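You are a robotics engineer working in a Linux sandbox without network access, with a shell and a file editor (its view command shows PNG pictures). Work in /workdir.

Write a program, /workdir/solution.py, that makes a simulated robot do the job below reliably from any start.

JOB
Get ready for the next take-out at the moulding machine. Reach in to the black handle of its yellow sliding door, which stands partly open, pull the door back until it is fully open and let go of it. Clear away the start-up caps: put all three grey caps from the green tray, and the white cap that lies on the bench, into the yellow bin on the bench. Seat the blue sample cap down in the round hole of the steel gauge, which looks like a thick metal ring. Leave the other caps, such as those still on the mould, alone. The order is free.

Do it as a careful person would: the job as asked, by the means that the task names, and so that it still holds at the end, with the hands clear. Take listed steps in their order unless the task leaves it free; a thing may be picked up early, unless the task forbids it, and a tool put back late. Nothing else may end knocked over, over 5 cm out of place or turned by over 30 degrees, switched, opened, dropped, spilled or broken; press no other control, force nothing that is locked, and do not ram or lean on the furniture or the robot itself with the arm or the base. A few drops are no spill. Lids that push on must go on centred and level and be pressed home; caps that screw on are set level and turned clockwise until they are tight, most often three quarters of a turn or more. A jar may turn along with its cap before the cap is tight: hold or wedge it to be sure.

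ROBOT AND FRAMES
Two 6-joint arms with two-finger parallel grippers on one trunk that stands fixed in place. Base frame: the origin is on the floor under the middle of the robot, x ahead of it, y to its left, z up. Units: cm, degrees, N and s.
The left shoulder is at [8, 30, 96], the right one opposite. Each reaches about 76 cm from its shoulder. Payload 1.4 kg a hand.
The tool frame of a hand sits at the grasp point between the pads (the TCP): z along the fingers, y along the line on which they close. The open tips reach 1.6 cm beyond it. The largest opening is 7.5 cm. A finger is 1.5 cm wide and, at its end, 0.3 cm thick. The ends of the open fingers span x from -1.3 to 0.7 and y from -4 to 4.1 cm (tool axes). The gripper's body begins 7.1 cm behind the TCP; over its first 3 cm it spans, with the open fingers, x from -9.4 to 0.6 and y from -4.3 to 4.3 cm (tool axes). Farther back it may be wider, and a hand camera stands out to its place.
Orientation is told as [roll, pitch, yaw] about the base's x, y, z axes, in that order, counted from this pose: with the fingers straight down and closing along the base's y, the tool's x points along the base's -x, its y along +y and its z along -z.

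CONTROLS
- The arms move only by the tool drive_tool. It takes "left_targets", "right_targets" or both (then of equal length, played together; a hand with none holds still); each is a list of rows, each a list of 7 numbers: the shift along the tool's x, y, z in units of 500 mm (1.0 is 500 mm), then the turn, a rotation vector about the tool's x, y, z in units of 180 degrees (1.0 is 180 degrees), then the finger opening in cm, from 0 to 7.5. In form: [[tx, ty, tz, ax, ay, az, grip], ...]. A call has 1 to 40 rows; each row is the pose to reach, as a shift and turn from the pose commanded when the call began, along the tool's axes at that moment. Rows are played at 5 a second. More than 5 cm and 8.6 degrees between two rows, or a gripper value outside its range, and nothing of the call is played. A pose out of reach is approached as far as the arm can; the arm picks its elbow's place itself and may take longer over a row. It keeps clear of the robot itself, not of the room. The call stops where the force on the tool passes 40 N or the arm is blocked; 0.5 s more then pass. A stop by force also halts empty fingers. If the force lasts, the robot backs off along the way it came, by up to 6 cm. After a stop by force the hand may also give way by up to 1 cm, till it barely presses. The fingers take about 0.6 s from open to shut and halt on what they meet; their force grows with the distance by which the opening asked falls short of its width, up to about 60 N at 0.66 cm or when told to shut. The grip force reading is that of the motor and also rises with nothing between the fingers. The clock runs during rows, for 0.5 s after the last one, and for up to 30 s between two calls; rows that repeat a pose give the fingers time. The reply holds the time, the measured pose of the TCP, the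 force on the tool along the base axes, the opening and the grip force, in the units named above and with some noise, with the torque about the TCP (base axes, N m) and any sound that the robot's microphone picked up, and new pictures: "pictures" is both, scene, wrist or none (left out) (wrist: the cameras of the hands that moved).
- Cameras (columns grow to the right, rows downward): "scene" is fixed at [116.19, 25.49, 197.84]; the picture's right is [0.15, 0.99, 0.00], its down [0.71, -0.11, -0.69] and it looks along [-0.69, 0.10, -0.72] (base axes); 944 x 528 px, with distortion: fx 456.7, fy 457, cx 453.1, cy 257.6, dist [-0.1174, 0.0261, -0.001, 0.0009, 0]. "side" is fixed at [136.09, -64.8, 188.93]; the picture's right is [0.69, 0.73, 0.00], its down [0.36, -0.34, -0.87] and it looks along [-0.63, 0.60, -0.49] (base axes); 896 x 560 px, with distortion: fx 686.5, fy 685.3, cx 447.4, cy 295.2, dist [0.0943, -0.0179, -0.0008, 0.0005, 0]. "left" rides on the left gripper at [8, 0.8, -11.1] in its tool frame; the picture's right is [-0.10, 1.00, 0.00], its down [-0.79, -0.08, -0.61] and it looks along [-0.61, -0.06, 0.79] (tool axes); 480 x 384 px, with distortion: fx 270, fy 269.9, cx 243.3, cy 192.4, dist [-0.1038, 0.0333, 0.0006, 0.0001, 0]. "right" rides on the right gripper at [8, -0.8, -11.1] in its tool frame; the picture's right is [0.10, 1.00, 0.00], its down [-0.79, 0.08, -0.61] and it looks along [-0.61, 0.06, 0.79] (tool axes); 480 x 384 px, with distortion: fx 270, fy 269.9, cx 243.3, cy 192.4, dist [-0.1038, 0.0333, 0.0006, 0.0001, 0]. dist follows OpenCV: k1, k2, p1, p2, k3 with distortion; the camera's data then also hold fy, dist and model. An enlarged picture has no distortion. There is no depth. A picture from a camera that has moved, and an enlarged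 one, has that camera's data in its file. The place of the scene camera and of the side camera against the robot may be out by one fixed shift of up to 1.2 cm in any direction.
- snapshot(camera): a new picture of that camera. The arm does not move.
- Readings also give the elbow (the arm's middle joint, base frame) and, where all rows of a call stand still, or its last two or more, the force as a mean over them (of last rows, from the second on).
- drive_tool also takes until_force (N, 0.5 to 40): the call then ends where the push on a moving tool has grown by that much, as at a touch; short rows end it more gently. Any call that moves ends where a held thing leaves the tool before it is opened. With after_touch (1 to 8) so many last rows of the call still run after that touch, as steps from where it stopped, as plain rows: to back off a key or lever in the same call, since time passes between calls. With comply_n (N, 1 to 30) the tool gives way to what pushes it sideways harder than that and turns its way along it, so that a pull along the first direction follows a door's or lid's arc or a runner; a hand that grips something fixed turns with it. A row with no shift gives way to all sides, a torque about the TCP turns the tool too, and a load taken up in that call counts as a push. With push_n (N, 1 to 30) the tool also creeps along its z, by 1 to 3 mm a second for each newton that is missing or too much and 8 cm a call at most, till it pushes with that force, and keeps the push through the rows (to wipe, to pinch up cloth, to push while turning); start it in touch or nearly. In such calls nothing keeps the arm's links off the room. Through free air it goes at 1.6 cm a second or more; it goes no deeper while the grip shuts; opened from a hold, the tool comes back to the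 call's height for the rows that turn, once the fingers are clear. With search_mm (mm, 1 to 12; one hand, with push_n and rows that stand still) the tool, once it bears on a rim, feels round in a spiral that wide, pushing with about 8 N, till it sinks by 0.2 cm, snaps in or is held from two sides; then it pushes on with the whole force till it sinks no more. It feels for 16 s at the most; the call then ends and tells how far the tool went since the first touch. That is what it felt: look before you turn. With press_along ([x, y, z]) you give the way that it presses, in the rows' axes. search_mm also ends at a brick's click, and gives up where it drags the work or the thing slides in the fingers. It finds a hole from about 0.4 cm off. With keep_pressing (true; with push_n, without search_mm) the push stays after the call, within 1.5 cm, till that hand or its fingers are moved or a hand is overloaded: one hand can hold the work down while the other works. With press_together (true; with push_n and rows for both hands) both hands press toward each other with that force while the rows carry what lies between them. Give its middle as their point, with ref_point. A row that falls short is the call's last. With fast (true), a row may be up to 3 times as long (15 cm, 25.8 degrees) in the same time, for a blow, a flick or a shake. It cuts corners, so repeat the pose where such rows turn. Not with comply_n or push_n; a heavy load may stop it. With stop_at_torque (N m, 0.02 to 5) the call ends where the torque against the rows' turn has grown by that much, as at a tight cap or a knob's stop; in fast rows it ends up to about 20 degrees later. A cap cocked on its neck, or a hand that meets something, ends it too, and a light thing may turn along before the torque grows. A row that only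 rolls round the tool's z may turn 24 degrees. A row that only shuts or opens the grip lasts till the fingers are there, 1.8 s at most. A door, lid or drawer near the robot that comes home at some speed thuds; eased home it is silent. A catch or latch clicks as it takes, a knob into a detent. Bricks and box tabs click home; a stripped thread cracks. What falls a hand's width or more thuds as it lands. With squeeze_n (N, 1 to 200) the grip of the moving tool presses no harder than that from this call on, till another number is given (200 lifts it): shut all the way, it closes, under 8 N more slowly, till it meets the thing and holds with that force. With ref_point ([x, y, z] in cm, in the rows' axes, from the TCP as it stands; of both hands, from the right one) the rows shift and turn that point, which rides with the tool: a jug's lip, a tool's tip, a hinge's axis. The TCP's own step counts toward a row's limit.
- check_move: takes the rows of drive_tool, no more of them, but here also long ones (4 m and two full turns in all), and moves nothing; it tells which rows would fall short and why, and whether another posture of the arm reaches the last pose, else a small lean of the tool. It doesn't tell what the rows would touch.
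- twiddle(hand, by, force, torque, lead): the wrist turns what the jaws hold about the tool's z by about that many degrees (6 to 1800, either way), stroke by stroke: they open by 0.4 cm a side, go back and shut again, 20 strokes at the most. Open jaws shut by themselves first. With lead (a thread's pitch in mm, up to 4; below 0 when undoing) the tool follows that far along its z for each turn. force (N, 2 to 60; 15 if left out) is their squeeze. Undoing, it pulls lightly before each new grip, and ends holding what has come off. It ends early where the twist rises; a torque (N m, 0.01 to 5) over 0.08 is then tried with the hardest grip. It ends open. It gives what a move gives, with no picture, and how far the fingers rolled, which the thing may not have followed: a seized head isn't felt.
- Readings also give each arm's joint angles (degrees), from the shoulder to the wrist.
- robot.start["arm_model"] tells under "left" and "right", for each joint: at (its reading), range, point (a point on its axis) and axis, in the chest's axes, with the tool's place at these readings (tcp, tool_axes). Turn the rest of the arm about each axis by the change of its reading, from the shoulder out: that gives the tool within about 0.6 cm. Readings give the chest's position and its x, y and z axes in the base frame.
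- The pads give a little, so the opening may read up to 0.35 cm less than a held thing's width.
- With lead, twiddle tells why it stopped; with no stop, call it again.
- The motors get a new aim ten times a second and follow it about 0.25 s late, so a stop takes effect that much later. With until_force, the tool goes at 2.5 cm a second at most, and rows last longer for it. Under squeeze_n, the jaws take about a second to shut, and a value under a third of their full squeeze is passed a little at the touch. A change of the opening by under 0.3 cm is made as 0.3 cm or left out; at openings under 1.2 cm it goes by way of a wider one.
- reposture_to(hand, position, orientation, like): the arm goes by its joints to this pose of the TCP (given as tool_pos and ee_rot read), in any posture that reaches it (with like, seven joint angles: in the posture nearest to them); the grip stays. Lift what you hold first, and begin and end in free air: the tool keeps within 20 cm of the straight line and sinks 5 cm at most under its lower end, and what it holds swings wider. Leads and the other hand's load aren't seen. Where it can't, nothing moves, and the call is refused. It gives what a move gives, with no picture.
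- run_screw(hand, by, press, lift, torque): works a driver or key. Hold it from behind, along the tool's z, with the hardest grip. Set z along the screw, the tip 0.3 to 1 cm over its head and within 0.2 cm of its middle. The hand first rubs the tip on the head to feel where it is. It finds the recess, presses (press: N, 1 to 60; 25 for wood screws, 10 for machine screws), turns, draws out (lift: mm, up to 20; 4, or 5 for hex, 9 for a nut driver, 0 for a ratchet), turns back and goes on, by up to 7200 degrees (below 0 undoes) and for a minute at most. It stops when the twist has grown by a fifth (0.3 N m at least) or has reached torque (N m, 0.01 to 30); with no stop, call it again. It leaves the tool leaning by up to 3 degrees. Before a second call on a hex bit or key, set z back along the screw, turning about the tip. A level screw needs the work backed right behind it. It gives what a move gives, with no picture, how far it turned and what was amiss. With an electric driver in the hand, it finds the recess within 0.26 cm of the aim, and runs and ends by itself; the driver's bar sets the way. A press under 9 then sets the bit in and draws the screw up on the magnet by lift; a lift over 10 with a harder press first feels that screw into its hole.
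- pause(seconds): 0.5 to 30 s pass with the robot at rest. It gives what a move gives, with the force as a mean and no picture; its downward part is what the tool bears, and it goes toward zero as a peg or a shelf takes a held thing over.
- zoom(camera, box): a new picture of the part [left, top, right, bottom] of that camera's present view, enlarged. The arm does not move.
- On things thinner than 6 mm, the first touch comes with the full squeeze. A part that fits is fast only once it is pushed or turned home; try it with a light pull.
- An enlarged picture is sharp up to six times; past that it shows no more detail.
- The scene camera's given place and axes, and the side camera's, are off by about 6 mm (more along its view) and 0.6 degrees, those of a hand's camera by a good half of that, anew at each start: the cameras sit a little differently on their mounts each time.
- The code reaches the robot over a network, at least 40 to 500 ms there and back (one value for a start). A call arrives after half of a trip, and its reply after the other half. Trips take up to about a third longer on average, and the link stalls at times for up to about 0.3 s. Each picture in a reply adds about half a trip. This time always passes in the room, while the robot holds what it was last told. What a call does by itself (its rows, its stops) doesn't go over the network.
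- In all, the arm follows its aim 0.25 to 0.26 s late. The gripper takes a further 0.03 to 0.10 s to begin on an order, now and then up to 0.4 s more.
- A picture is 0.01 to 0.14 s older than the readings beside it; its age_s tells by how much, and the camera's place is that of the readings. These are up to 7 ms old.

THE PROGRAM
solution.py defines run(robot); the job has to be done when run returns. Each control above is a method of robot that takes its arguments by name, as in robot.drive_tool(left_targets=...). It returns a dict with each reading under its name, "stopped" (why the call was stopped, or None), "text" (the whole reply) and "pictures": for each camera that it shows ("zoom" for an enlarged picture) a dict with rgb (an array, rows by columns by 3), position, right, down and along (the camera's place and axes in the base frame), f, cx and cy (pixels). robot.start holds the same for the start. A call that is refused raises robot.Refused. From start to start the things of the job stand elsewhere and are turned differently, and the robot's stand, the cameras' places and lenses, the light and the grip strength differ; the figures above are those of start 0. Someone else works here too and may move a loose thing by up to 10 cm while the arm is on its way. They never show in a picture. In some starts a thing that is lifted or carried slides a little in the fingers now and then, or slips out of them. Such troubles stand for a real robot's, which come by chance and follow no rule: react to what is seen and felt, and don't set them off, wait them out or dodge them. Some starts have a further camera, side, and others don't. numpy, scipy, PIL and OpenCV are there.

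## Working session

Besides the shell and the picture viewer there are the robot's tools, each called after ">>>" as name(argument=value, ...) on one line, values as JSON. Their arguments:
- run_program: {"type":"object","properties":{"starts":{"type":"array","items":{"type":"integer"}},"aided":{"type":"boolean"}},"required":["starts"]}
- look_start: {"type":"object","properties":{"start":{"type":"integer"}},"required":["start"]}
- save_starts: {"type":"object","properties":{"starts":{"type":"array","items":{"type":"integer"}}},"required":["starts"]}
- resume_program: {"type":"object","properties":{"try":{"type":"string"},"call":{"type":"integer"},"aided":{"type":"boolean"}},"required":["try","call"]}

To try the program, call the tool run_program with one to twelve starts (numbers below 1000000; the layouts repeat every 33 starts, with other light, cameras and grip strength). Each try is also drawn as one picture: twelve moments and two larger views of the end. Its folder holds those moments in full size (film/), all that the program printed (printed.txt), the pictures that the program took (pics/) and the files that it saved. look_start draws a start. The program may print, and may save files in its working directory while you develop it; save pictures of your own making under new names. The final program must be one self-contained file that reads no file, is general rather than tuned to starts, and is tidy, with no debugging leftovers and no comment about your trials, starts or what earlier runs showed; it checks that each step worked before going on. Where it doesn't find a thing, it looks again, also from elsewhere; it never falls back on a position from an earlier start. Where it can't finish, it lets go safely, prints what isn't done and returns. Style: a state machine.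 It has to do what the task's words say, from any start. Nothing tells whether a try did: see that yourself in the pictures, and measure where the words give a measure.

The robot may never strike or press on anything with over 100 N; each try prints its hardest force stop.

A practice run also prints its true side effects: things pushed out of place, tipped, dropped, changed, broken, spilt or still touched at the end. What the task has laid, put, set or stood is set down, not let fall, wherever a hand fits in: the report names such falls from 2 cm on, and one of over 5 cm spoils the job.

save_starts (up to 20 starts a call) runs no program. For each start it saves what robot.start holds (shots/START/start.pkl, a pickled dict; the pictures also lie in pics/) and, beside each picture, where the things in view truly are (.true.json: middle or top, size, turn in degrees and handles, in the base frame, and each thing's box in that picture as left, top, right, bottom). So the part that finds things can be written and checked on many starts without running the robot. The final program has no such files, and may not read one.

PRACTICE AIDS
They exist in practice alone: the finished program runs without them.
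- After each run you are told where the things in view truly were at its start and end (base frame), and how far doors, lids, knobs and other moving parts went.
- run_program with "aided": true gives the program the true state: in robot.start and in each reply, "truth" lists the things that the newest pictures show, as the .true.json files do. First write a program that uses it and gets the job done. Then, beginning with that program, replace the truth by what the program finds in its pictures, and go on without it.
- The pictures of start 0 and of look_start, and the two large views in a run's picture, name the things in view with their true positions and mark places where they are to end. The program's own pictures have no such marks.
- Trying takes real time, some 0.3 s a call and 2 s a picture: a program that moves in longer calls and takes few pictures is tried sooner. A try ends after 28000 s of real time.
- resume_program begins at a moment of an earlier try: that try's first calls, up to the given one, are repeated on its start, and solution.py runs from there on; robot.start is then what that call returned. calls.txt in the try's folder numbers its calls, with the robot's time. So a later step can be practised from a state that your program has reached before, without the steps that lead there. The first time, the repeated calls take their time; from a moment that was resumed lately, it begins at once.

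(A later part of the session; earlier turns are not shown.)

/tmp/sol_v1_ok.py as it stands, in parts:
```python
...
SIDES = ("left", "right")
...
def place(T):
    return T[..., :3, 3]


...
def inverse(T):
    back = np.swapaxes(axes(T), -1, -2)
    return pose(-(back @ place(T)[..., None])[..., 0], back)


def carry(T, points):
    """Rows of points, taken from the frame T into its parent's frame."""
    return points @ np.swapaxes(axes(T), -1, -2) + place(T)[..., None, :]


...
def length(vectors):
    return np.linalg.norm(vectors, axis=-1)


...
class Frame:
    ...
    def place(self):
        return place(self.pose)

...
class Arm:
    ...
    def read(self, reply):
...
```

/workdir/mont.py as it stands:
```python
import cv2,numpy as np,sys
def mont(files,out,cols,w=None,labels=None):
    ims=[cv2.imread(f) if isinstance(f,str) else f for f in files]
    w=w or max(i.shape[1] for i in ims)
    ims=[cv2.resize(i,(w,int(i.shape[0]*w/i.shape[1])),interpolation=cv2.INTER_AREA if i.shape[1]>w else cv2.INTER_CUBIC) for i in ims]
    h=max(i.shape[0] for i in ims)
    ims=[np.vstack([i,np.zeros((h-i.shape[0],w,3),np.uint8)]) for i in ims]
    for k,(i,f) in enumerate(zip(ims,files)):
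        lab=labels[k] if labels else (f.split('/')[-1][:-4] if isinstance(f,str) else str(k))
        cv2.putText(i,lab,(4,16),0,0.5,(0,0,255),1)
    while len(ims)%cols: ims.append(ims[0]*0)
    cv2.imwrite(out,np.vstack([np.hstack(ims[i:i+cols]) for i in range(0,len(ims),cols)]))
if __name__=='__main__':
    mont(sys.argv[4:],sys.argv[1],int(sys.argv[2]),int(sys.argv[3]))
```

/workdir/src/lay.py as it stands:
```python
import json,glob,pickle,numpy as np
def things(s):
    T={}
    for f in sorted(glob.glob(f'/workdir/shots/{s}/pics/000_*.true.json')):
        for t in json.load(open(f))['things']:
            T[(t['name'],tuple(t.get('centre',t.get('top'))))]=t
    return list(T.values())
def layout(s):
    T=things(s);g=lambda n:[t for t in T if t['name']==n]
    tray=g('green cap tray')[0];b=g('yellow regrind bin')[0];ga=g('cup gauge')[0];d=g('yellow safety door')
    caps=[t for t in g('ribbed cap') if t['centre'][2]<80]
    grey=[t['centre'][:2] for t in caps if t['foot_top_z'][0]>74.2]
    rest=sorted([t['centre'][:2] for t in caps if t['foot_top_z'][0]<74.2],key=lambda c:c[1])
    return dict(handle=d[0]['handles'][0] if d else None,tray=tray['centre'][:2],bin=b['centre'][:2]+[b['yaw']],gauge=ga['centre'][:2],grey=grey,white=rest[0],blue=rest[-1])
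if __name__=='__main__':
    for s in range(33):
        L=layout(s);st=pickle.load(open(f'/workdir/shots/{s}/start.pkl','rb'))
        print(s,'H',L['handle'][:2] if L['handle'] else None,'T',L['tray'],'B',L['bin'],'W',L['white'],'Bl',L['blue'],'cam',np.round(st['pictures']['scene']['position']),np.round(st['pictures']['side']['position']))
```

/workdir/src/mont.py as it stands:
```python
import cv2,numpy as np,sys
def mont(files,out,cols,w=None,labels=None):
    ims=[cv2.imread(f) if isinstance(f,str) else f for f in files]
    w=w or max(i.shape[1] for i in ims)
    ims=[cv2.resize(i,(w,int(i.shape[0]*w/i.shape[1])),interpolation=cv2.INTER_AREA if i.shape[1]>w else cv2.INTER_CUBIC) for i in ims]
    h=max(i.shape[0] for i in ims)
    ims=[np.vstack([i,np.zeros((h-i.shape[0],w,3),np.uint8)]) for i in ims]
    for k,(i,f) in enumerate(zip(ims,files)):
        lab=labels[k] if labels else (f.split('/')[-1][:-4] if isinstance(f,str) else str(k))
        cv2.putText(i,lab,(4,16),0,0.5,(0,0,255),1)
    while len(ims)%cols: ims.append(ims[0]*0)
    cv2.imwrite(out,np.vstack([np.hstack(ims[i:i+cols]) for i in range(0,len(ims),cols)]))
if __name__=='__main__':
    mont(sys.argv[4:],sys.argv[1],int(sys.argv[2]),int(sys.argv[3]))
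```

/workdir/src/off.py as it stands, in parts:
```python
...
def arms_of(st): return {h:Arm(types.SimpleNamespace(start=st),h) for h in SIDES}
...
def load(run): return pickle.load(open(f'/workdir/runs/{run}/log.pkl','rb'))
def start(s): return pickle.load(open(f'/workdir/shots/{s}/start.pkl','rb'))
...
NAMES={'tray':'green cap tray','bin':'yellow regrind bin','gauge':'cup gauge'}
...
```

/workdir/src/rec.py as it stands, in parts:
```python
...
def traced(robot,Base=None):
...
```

```bash
cd /workdir; cat parts/3_door.py; cat src/exp.py
```

```text
# ----------------------------------------------------------------------------- the door

class Door(Frame):
    """The sliding door.  Its frame has the base's axes and lies in the middle of the handle's bar."""

    HEIGHT = 122.2                                      # of the bar's middle above the floor
    FACE, FRONT, WINDOW = 5.1, 6.3, -10.8               # y of the yellow face; x of its front edge and of the window
    BOTTOM, SILL, LINTEL = -39.6, -13.0, 35.6           # z of the door's lower edge and of the window's edges
    HANDLE = np.array([[0, FACE, -11.6], [0, 0, -8.4], [0, 0, 8.4], [0, FACE, 11.6]])
    RADIUS, THICKNESS = 1.55, 0.4
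    RANGE = (5.0, 33.0, HEIGHT - 2.5), (90.0, 80.0, HEIGHT + 2.5)
    WALL = 3.0                                          # y beyond which everything counts as machine

    def __init__(self, belief):
        super().__init__(belief, pose(self.RANGE[1]))
        self.shape, self.found = None, False

    @property
    def wall(self):
        return self.place[1] + self.WALL

    @classmethod
    def borders(cls, step):
        """Points along the borders of the yellow face, and their outward normals."""
        lines = (((cls.FRONT, cls.BOTTOM + 2), (cls.FRONT, cls.LINTEL), (1, 0)),
                 ((cls.WINDOW, cls.SILL + 2), (cls.WINDOW, cls.LINTEL - 2), (-1, 0)),
                 ((cls.WINDOW - 2, cls.SILL), (cls.WINDOW - 25, cls.SILL), (0, 1)),
                 ((cls.WINDOW - 2, cls.LINTEL), (cls.WINDOW - 15, cls.LINTEL), (0, -1)),
                 ((cls.FRONT - 2, cls.BOTTOM), (cls.FRONT - 17, cls.BOTTOM), (0, -1)))
        rows = np.vstack([np.linspace((*a, *normal), (*b, *normal), int(length(np.subtract(b, a)) / step) + 1)
                          for a, b, normal in lines])
        return np.insert(rows[:, :2], 1, cls.FACE, 1), np.insert(rows[:, 2:], 1, 0, 1)

    @classmethod
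    def spine(cls, step):
        """Points along the middle of the handle, and its direction at each."""
        pieces = [(np.linspace(a, b, int(length(b - a) / step) + 2)[1:-1], (b - a) / length(b - a))
                  for a, b in zip(cls.HANDLE, cls.HANDLE[1:])]
        return np.vstack([points for points, _ in pieces]), np.vstack([points * 0 + way for points, way in pieces])

    def outline(self, eye):
        """The edges of the yellow paint, as seen from a point in the door's frame."""
        points, normals = self.borders(1.2)
        points[:, 1] += self.THICKNESS * (((eye - points) * normals).sum(1) > 0)
        sight = (eye - points) / length(eye - points)[:, None]
        spine, along = self.spine(0.7)
        open_view = length(np.cross(spine - points[:, None], sight[:, None])).min(1) > self.RADIUS + 0.5
        rows = [np.c_[points, np.cross(normals, (0, 1, 0)), normals][open_view]]
        aside = np.cross(along, eye - spine)
        aside /= length(aside)[:, None]
        for normals in (aside, -aside):
            points = spine - self.RADIUS * normals
            behind = eye + (points - eye) * ((self.FACE - eye[1]) / (points[:, 1] - eye[1]))[:, None]
            sight = (eye - points) / length(eye - points)[:, None]
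            alone = length(np.cross(spine - points[:, None], sight[:, None])).min(1) > self.RADIUS - 0.1
            rows.append(np.c_[points, along, normals][alone & (behind[:, 0] < self.FRONT - 0.4) & (behind[:, 0] > self.WINDOW + 0.4)])
        rows = np.vstack(rows)
        return Edges([np.c_[rows, np.tile((0, PAINT), (len(rows), 1))]])

    def seek(self, view):
        """The handle's place at which the picture best shows the door's pattern of yellow; None if it does not."""
        paint = tint(view.image, "yellow") * ramp(view.image.max(-1), 50, 90) * 2 - 1
        layers = np.dstack([cv2.GaussianBlur(paint, (0, 0), 1.5) * view.free, view.free])
        (points, normals), spine = self.borders(4.0), self.spine(1.5)[0]
        probes = np.vstack([points + k * normals for k in (-0.6, -1.5, -4.0, 0.6, 1.8, 4.5)] + [spine])
        signs = np.r_[np.repeat((1, 1, 1, -1, -1, -1), len(points)), np.full(len(spine), -3)]

        def cost(places):
            seen = sample(layers, view.project(places[:, None] + probes))
            return -(seen[..., 0] @ signs) / np.maximum(seen[..., 1] @ np.abs(signs) + 20, 130)

        at, least = search(cost, *self.RANGE, 4800, 7)
        return at if least < -0.45 else None

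    def fit(self, view):
        """Follow the edges from the present pose; tells whether they fit."""
        fit = Fit(view, [self])
        for reach in (2.5, 1.0):
            self.shape = self.outline(place(view.camera.pose) - self.place)
            fit.refine(reach * view.scale(self.place), 4)
        good = fit.quality[self] > 0.68 and fit.share[self] > 0.25
        fit.keep() if good else fit.undo()
        return good

    def observe(self, view):
        """Find the door in a picture of a hand's camera, first where it was; tells whether it is seen."""
        self.loosen(1.0)
        if self.found and self.fit(view):
            return True
        at, last = self.seek(view), self.pose
        if at is not None:
            self.reset(pose(at), 6.0)
            if self.fit(view):
                self.found = True
                return True
            self.reset(last, 1.0)
        return False

    def clearance(self, points):
        """Distance of points from the machine's side and from the handle."""
        x, y, z = np.moveaxis(points - self.place.astype(points.dtype), -1, 0)
        handle = np.sqrt(x ** 2 + np.minimum(y, 0) ** 2 + np.maximum(np.abs(z) - 11, 0) ** 2) - self.RADIUS
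        return np.minimum(self.WALL - y, handle)
import sys;sys.path.insert(0,'/workdir/src')
from off import *
import rec
def revive(job,run,n,side):
    """give a Job the scene of a recorded run at call n"""
    robot=job.robot;f=f'/tmp/scene_{run}_{n}.pkl';import os
    if not os.path.exists(f):
        sc=replay(run,n);sc=sc[0] if isinstance(sc,tuple) else sc;pickle.dump(sc,open(f,'wb'))
    sc=pickle.load(open(f,'rb'))
    for t in sc.things+[sc.held]:
        if t: t.shape=SHAPES.get(t.kind,CAP)
    job.scene,job.arms,job.side=sc,sc.arms,side
    for h,a in sc.arms.items():
        a.robot=robot;a.read(robot.start);a.aim,a.aim_known=a.pose,False
        a.grip=0.0 if sc.held and sc.held.parent is sc.hands[h] else float(np.clip(a.gap,0,7.5))
    job.cap=sc.held
    job.first_places['door']=sc.door.place
def truth(job):
    T=job.robot.truth;g=[x for x in T if x['name']=='cup gauge'][0];b=min([x for x in T if x['name']=='ribbed cap'],key=lambda x:length(np.array(x['centre'])-g['centre']))
    return np.array(b['centre'])-g['centre']-(0,0,.7),b.get('tilt'),g['centre'][:2]
K=np.array([80,80,80,15,15,15.])
def give(side,q,F):
    T=tool_pose(side,q);J=(place(tool_pose(side,q+np.eye(6)*.01))-place(T))/100/np.radians(.01)
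    return np.degrees(J@F/K)
```

```bash
cd /workdir; export OMP_NUM_THREADS=1 OPENBLAS_NUM_THREADS=1; for d in runs/022_* runs/018_*; do echo "$d lost:$(grep -c "lost \['" $d/trace.txt) setb: $(grep SETBACK $d/trace.txt | cut -c1-70 | tr '\n' ';')"; done; python3 - <<'E'
import sys;sys.path.insert(0,'/workdir/src')
from off import *
log=load('022_start42');print(log[20][2].keys());print(log[20][2]['text']);print(log[18][2].get('truth'))
E
```

```text
runs/022_start34 lost:0 setb: 
runs/022_start38 lost:0 setb: 
runs/022_start39 lost:0 setb: 
runs/022_start40 lost:0 setb: 
runs/022_start41 lost:0 setb: 
runs/022_start42 lost:1 setb: 110   344 SETBACK the cap does not go into the hole [72.41 25.63 79.  ;
runs/022_start44 lost:0 setb: 
runs/022_start46 lost:0 setb: 
runs/022_start48 lost:0 setb: 
runs/022_start55 lost:0 setb:  66   206 SETBACK the hand does not get down into the bin [75.49  6.04;
runs/022_start58 lost:1 setb: 
runs/022_start62 lost:0 setb: 
runs/018_start1 lost:0 setb: 154   392 SETBACK no clear way [ 18.07  46.07 122.65] gap 5.99;155   394 SETBACK no clear way [ 18.12  46.17 122.68] gap 5.99;156   395 SETBACK no clear way [ 18.13  46.17 122.67] gap 5.99;
runs/018_start12 lost:0 setb:  92   268 SETBACK the cap is not seated [60.52 50.26 83.88] gap 7.22;
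runs/018_start19 lost:2 setb: 
runs/018_start2 lost:0 setb: 
runs/018_start22 lost:0 setb:  67   216 SETBACK the hand does not get down into the bin [74.46  6.17; 74   236 SETBACK the hand does not get down into the bin [74.51  7.17;111   323 SETBACK the cap is not seated [57.79 50.71 83.96] gap 7.24;
runs/018_start25 lost:0 setb: 106   302 SETBACK the cap does not go into the hole [68.22 25.71 79.04;118   324 SETBACK the cap does not go into the hole [69.14 25.98 79.07;129   344 SETBACK the cap does not go into the hole [69.33 26.01 79.07;165   412 SETBACK the fingers have missed the handle [ 74.61  40.43 12;
runs/018_start28 lost:26 setb: 160   409 SETBACK the cap is no longer at its place [21.88 45.11 95.68;166   430 SETBACK the cap is no longer at its place [21.13 45.35 95.66;172   450 SETBACK the cap is no longer at its place [21.32 44.93 95.54;178   471 SETBACK the cap is no longer at its place [21.1  45.26 95.8 ;184   492 SETBACK the cap is no longer at its place [20.91 45.31 95.56;190   513 SETBACK the cap is no longer at its place [21.12 45.18 95.52;196   534 SETBACK the cap is no longer at its place [20.91 45.35 95.62;202   554 SETBACK the cap is no longer at its place [21.28 45.08 95.43;208   575 SETBACK the cap is no longer at its place [21.09 45.07 95.44;214   595 SETBACK the cap is no longer at its place [20.86 45.33 95.45;220   617 SETBACK the cap is no longer at its place [21.48 45.13 95.51;226   638 SETBACK the cap is no longer at its place [21.09 45.24 95.45;
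runs/018_start29 lost:1 setb:  11    36 SETBACK no grasp for the cap where it is now [61.47 20.61 88; 14    40 SETBACK no grasp for the cap [64.87 18.33 89.11] gap 2.17;146   432 SETBACK the cap does not go into the hole [74.07 33.81 79.08;158   454 SETBACK the cap does not go into the hole [74.56 33.99 79.1 ;170   475 SETBACK the cap does not go into the hole [74.64 33.74 79.08;197   526 SETBACK the cap does not go into the hole [74.52 33.73 79.08;209   548 SETBACK the cap does not go into the hole [74.61 33.15 79.11;220   569 SETBACK the cap does not go into the hole [74.14 34.01 78.96;246   617 SETBACK the cap does not go into the hole [74.7  33.96 79.13;258   638 SETBACK the cap does not go into the hole [75.07 33.92 79.15;269   659 SETBACK the cap does not go into the hole [74.82 33.9  79.08;294   706 SETBACK the cap does not go into the hole [75.4  33.08 79.26;305   727 SETBACK the cap does not go into the hole [75.61 33.54 79.24;317   750 SETBACK the cap does not go into the hole [75.44 33.81 79.19;
runs/018_start4 lost:0 setb: 
runs/018_start9 lost:1 setb:  89   254 SETBACK the hand does not get down into the bin [ 74.08 -19.; 96   273 SETBACK the hand does not get down into the bin [ 74.31 -19.;103   292 SETBACK the hand does not get down into the bin [ 75.06 -19.;126   349 SETBACK the hand does not get down into the bin [ 74.02 -18.;133   368 SETBACK the hand does not get down into the bin [ 74.6  -18.;165   444 SETBACK the cap does not go into the hole [71.68 26.12 79.13;189   491 SETBACK the fingers have missed the handle [ 74.42  40.37 12;198   508 SETBACK the fingers have missed the handle [ 74.44  40.4  12;207   525 SETBACK the fingers have missed the handle [ 74.35  40.3  12;216   542 SETBACK the fingers have missed the handle [ 74.36  40.31 12;225   558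 SETBACK the fingers have missed the handle [ 74.42  40.29 12;234   574 SETBACK the fingers have missed the handle [ 74.4   40.32 12;243   591 SETBACK the fingers have missed the handle [ 74.44  40.29 12;252   607 SETBACK the fingers have missed the handle [ 74.43  40.32 12;261   624 SETBACK the fingers have missed the handle [ 74.43  40.34 12;270   640 SETBACK the fingers have missed the handle [ 74.5   40.35 12;279   657 SETBACK the fingers have missed the handle [ 74.48  40.32 12;288   673 SETBACK the fingers have missed the handle [ 74.55  40.35 12;
dict_keys(['stopped', 'text', 'time', 'left_tool_pos', 'left_ee_rot', 'left_wrist_force', 'left_wrist_torque', 'left_finger_gap', 'left_finger_force', 'left_joint angles', 'left_elbow', 'right_tool_pos', 'right_ee_rot', 'right_wrist_force', 'right_wrist_torque', 'right_finger_gap', 'right_finger_force', 'right_joint angles', 'right_elbow', "left joints allow a turn about the tool's z of", 'chest position', 'chest axes', 'truth', 'pictures'])
time: 63.3
left_tool_pos: [55.27, -11.46, 76.96]
left_ee_rot: [-2.8, -45.0, -38.7]
left_wrist_force: [1.1, -0.6, 1.9]
left_wrist_torque: [0.03, 0.02, -0.06]
left_finger_gap: 0.43
left_finger_force: 21.5
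left_joint angles: [39.5, 69.3, 0.0, 53.7, 12.0, 87.7, 0.5]
left_elbow: [26.61, 12.99, 105.31]
right_tool_pos: [27.6, -55.87, 117.58]
right_ee_rot: [-0.1, -50.6, -50.1]
right_wrist_force: [0.4, 0.1, 0.5]
right_wrist_torque: [0.0, 0.03, 0.01]
right_finger_gap: 7.49
right_finger_force: 0.1
right_joint angles: [-50.1, -10.6, 0.0, 79.8, 60.2, 90.1, 0.0]
right_elbow: [4.22, -27.81, 122.0]
left joints allow a turn about the tool's z of: [120.0, -120.0]
chest position: [0.0, 0.0, 95.99]
chest axes: [[1.0, 0.0, 0.0], [0.0, 1.0, 0.0], [0.0, 0.0, 1.0]]
[{'name': 'yellow safety door', 'centre': [26.4, 45.6, 151.0], 'handles': [[74.2, 40.3, 122.2]], 'moves': 'slides', 'axis': [-1.0, 0.0, 0.0], 'now': 50.0, 'shut_open': [0.0, 82.0]}, {'name': 'ribbed cap', 'centre': [60.2, 12.5, 75.7], 'size': [5.8, 5.8, 2.6], 'yaw': 0.0, 'tilt': 0, 'foot_top_z': [74.4, 77.0]}, {'name': 'yellow regrind bin', 'centre': [76.3, -20.8, 79.0], 'size': [20.0, 16.0, 10.0], 'yaw': -55.0, 'tilt': 0, 'foot_top_z': [74.0, 84.0]}, {'name': 'ribbed cap', 'centre': [57.6, -9.5, 81.9], 'size': [5.8, 5.8, 2.6], 'yaw': 18.0, 'tilt': 2, 'foot_top_z': [80.5, 83.4]}, {'name': 'ribbed cap', 'centre': [60.4, 6.0, 75.7], 'size': [5.8, 5.8, 2.6], 'yaw': 80.0, 'tilt': 0, 'foot_top_z': [74.4, 77.0]}, {'name': 'ribbed cap', 'centre': [54.7, 36.2, 75.3], 'size': [5.8, 5.8, 2.6], 'yaw': 42.0, 'tilt': 0, 'foot_top_z': [74.0, 76.6]}, {'name': 'bore of the cup gauge', 'top': [72.2, 26.0, 74.4], 'size': [5.8, 5.8], 'yaw': 0.0}, {'name': 'ribbed cap', 'centre': [57.4, -22.6, 75.3], 'size': [5.8, 5.8, 2.6], 'yaw': 160.0, 'tilt': 0, 'foot_top_z': [74.0, 76.6]}, {'name': 'green cap tray', 'centre': [70.2, 7.0, 75.7], 'size': [29.0, 21.0, 3.5], 'yaw': 0.0, 'tilt': 0, 'foot_top_z': [74.0, 77.5]}, {'name': 'left bench drawer', 'centre': [85.0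, -16.7, 61.6], 'handles': [[85.0, -34.3, 64.0]], 'moves': 'slides', 'axis': [0.0, -1.0, 0.0], 'now': 0.0, 'shut_open': [0.0, 36.0]}, {'name': 'cup gauge', 'centre': [72.2, 26.0, 75.0], 'size': [9.2, 9.2, 2.0], 'yaw': 0.0, 'tilt': 0, 'foot_top_z': [74.0, 76.0]}]
```

```bash
cd /workdir; export OMP_NUM_THREADS=1 OPENBLAS_NUM_THREADS=1; cat > /tmp/t1.py <<'E'
import sys,glob,os;sys.path.insert(0,'/workdir/src')
from off import *
for d in sorted(sum([glob.glob('/workdir/runs/%s_*'%p) for p in sys.argv[1:]],[])):
    run=os.path.basename(d)
    if not os.path.exists(d+'/log.pkl'): continue
    log=load(run);arms=arms_of(log[0][2]);out=[];prev={};lastrel=None;first=None
    known=[(x['name'],np.array(x['centre'])) for x in log[0][2]['truth'] if x['name'] in NAMES.values() or x['name']=='ribbed cap']
    for n,(name,kw,r) in enumerate(log):
        if 'left_tool_pos' in r:
            for h in SIDES: arms[h].read(r)
        T=r.get('truth') or []
        H=[h for h in SIDES if arms[h].gap<6.1 and r.get(h+'_finger_force',0)>8]
        if 'left_tool_pos' in r and not H: first=None
        for x in T:
            if x['name'] in NAMES.values() or x['name']=='ribbed cap':
                c=np.array(x['centre'])
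                near=min(length(c-place(arms[h].pose)) for h in SIDES)
                if H and x['name']=='ribbed cap' and length(c-place(arms[H[0]].pose))<4.6 and c[2]>80:
                    rel=carry(inverse(arms[H[0]].pose),c[None])[0]
                    if first is None: first=rel
                    elif length(rel-first)>0.7: out.append('slide@%d %s'%(n,rel-first));first=rel
                elif c[2]<79.1 and min(length(c-k) for nm,k in known if nm==x['name'])>1.5:
                    b=[k for nm,k in known if nm==NAMES['bin']][-1];g=[k for nm,k in known if nm==NAMES['gauge']][-1]
                    known.append((x['name'],c))
                    if x['name']!='ribbed cap' or (length((c-b)[:2])>10 and length((c-g)[:2])>3 and near>5): out.append('moved@%d %s %s'%(n,x['name'][:8],c))
    print(run,out,flush=True)
E
python3 /tmp/t1.py 022 018 017
```

```text
017_start1 ['slide@14 [ 0.8   0.82  0.34]', 'slide@33 [ 0.76  0.81  0.64]', 'slide@109 [ 1.03  0.35  0.76]', 'slide@110 [-1.01 -0.02 -0.48]']
017_start19 ['slide@14 [ 0.5   0.64  0.18]', 'slide@31 [ 0.45  0.88  0.29]', 'slide@33 [-1.15  0.63  0.13]', 'slide@47 [ 0.57  0.86  0.25]', 'slide@49 [ 0.41 -0.73  0.07]', 'slide@55 [-0.41  0.75 -0.01]', 'slide@82 [-0.62  1.07  0.14]', 'moved@86 yellow r [ 66.4   1.1  79. ]']
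017_start22 []
017_start25 ['slide@52 [-0.81  0.06 -0.04]', 'slide@54 [ 0.93 -0.32 -0.02]', 'slide@56 [-0.95  0.35  0.04]']
017_start28 ['moved@26 ribbed c [ 59.   16.   75.7]', 'slide@61 [ 0.02  0.71  0.11]', 'slide@76 [-0.12  0.79  0.16]']
017_start9 ['slide@49 [ 0.21  0.71 -0.02]', 'slide@88 [-0.33 -1.51 -0.16]', 'slide@94 [ 0.36  1.4   0.21]', 'slide@96 [-0.8  -1.31  0.01]']
018_start1 []
018_start12 ['slide@29 [-0.07  0.73 -0.07]', 'slide@31 [-0.85  0.3   0.39]', 'slide@46 [ 0.16 -1.38  0.01]']
018_start19 ['slide@13 [ 0.43  0.52  0.24]', 'slide@15 [-1.14  0.49  0.16]', 'slide@43 [ 1.26  0.56  0.23]', 'slide@61 [-1.12  0.64  0.07]']
018_start2 ['slide@16 [-0.5  -0.4  -0.35]']
018_start22 []
018_start25 ['slide@33 [-0.76  0.24  0.09]']
018_start28 ['slide@35 [ 0.01  1.26  0.02]', 'moved@44 ribbed c [ 56.   18.6  75.7]', 'slide@56 [-0.   -0.69  0.12]']
018_start29 ['moved@8 ribbed c [ 74.   17.   75.7]']
018_start4 []
018_start9 ['moved@8 ribbed c [ 68.6   5.8  75.7]', 'slide@87 [ 0.47  0.55 -0.06]', 'slide@92 [-0.38 -0.73  0.03]', 'slide@96 [ 0.55  0.88 -0.45]', 'slide@99 [-0.56 -0.79  0.45]', 'slide@101 [ 0.41  0.63  0.02]', 'slide@107 [-0.53 -1.1   0.05]', 'slide@124 [ 0.36  0.79 -0.15]', 'slide@129 [-0.29 -0.73  0.1 ]', 'slide@131 [ 0.38  0.77 -0.09]', 'slide@136 [-0.46 -0.75  0.15]']
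022_start34 []
022_start38 ['slide@70 [ 0.85  1.32  0.01]']
022_start39 ['slide@15 [ 0.51  0.28 -0.59]']
022_start40 ['slide@61 [-0.21  0.88  0.08]']
022_start41 []
022_start42 ['moved@8 ribbed c [ 68.3   6.7  75.7]', 'slide@34 [ 0.47  0.52 -0.07]', 'slide@49 [-0.59  0.59  0.14]', 'slide@70 [-0.76 -1.07  0.35]', 'slide@88 [ 0.71  0.17  0.04]']
022_start44 []
022_start46 ['slide@30 [ 0.54 -0.6   0.43]', 'slide@46 [ 0.45 -0.36  0.47]']
022_start48 ['moved@71 ribbed c [ 36.3  49.3  75.3]']
022_start55 ['slide@66 [ 2.17 -0.04  1.42]', 'slide@66 [-2.29  0.36 -1.44]']
022_start58 ['moved@16 ribbed c [56.3 -8.5 75.4]', 'moved@22 ribbed c [ 62.5   3.5  75.7]', 'slide@67 [-0.87  0.13 -0.12]']
022_start62 []
```

```bash
cd /workdir; cp /tmp/sol_full.py /tmp/sol_full_bak.py; cat /tmp/sol_full.py; cat > src/fault.py <<'E'
import os,numpy as np
class Faulty:
    """development only: hides the side camera and lets a carried cap go once"""
    def __init__(s,robot,plan,side=False):
        s.robot,s.Refused,s.plan=robot,robot.Refused,plan;s.start=dict(robot.start)
        if not side: s.start['pictures']={k:v for k,v in robot.start['pictures'].items() if k!='side'}
        s.takes,s.calls,s.gap=0,0,0
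    def __getattr__(s,name): return getattr(s.robot,name)
    def drive_tool(s,**kw):
        key=next(k for k in kw if k.endswith('_targets'));rows=[list(r) for r in kw[key]]
        if 'squeeze_n' in kw: s.takes+=1;s.calls=0
        elif rows[-1][6]==0 and len(rows)>5:
            s.calls+=1
            for take,call,share in s.plan:
                if (take,call)==(s.takes,s.calls):
                    k=min(int(share*len(rows)),len(rows)-4)
                    for r in rows[k:k+3]: r[6]=min(s.gap+1.4,7.5)
                    rows+=[rows[-1]]*min(3,40-len(rows));print('FAULT',take,call,k,len(rows))
        r=s.robot.drive_tool(**{**kw,key:rows});s.gap=r[key[:-8]+'_finger_gap']
        return r
E
cat > /tmp/sol_fault.py <<'E'
import sys,os;sys.path.insert(0,'/workdir/src')
from rec import traced
from fault import Faulty
PLANS={67:[(1,1,.8),(6,1,.8)],69:[(2,2,.5),(6,2,.5)],70:[(1,3,.5),(6,3,.6)],71:[(4,2,.3),(6,4,.3)],72:[(3,2,.8),(6,2,.9)],73:[(1,2,.2),(6,3,.9)],
       74:[(2,3,.2),(6,2,.2)],76:[(4,3,.8),(5,3,.5)],77:[(1,2,.6),(2,2,.6)],78:[(5,3,.3)],79:[(3,4,.2),(5,4,.6)],81:[(4,1,.9),(6,5,.2)]}
def run(robot):
    traced(Faulty(robot,PLANS[int(os.getcwd().split('start')[-1])]))
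E
cp /tmp/sol_fault.py solution.py; grep -n "drive_tool\|snapshot" runs/023_start49/calls.txt | sed -n 5,24p | cut -c1-150
```

```text
import sys; sys.path.insert(0,'/workdir/src')
from rec import traced
def run(robot): traced(robot)
7:7 28.0 s snapshot
8:8 32.7 s drive_tool
9:9 32.9 s snapshot
10:10 37.0 s drive_tool
11:11 39.8 s drive_tool
12:12 42.0 s drive_tool
13:13 46.6 s drive_tool
14:14 46.9 s snapshot
15:15 53.0 s drive_tool
16:16 53.3 s snapshot
17:17 59.1 s drive_tool
18:18 61.0 s drive_tool
19:19 64.9 s drive_tool
20:20 65.2 s snapshot
21:21 72.2 s drive_tool
22:22 72.5 s snapshot
23:23 76.8 s drive_tool
24:24 77.0 s snapshot
25:25 80.7 s drive_tool
26:26 81.8 s drive_tool
```

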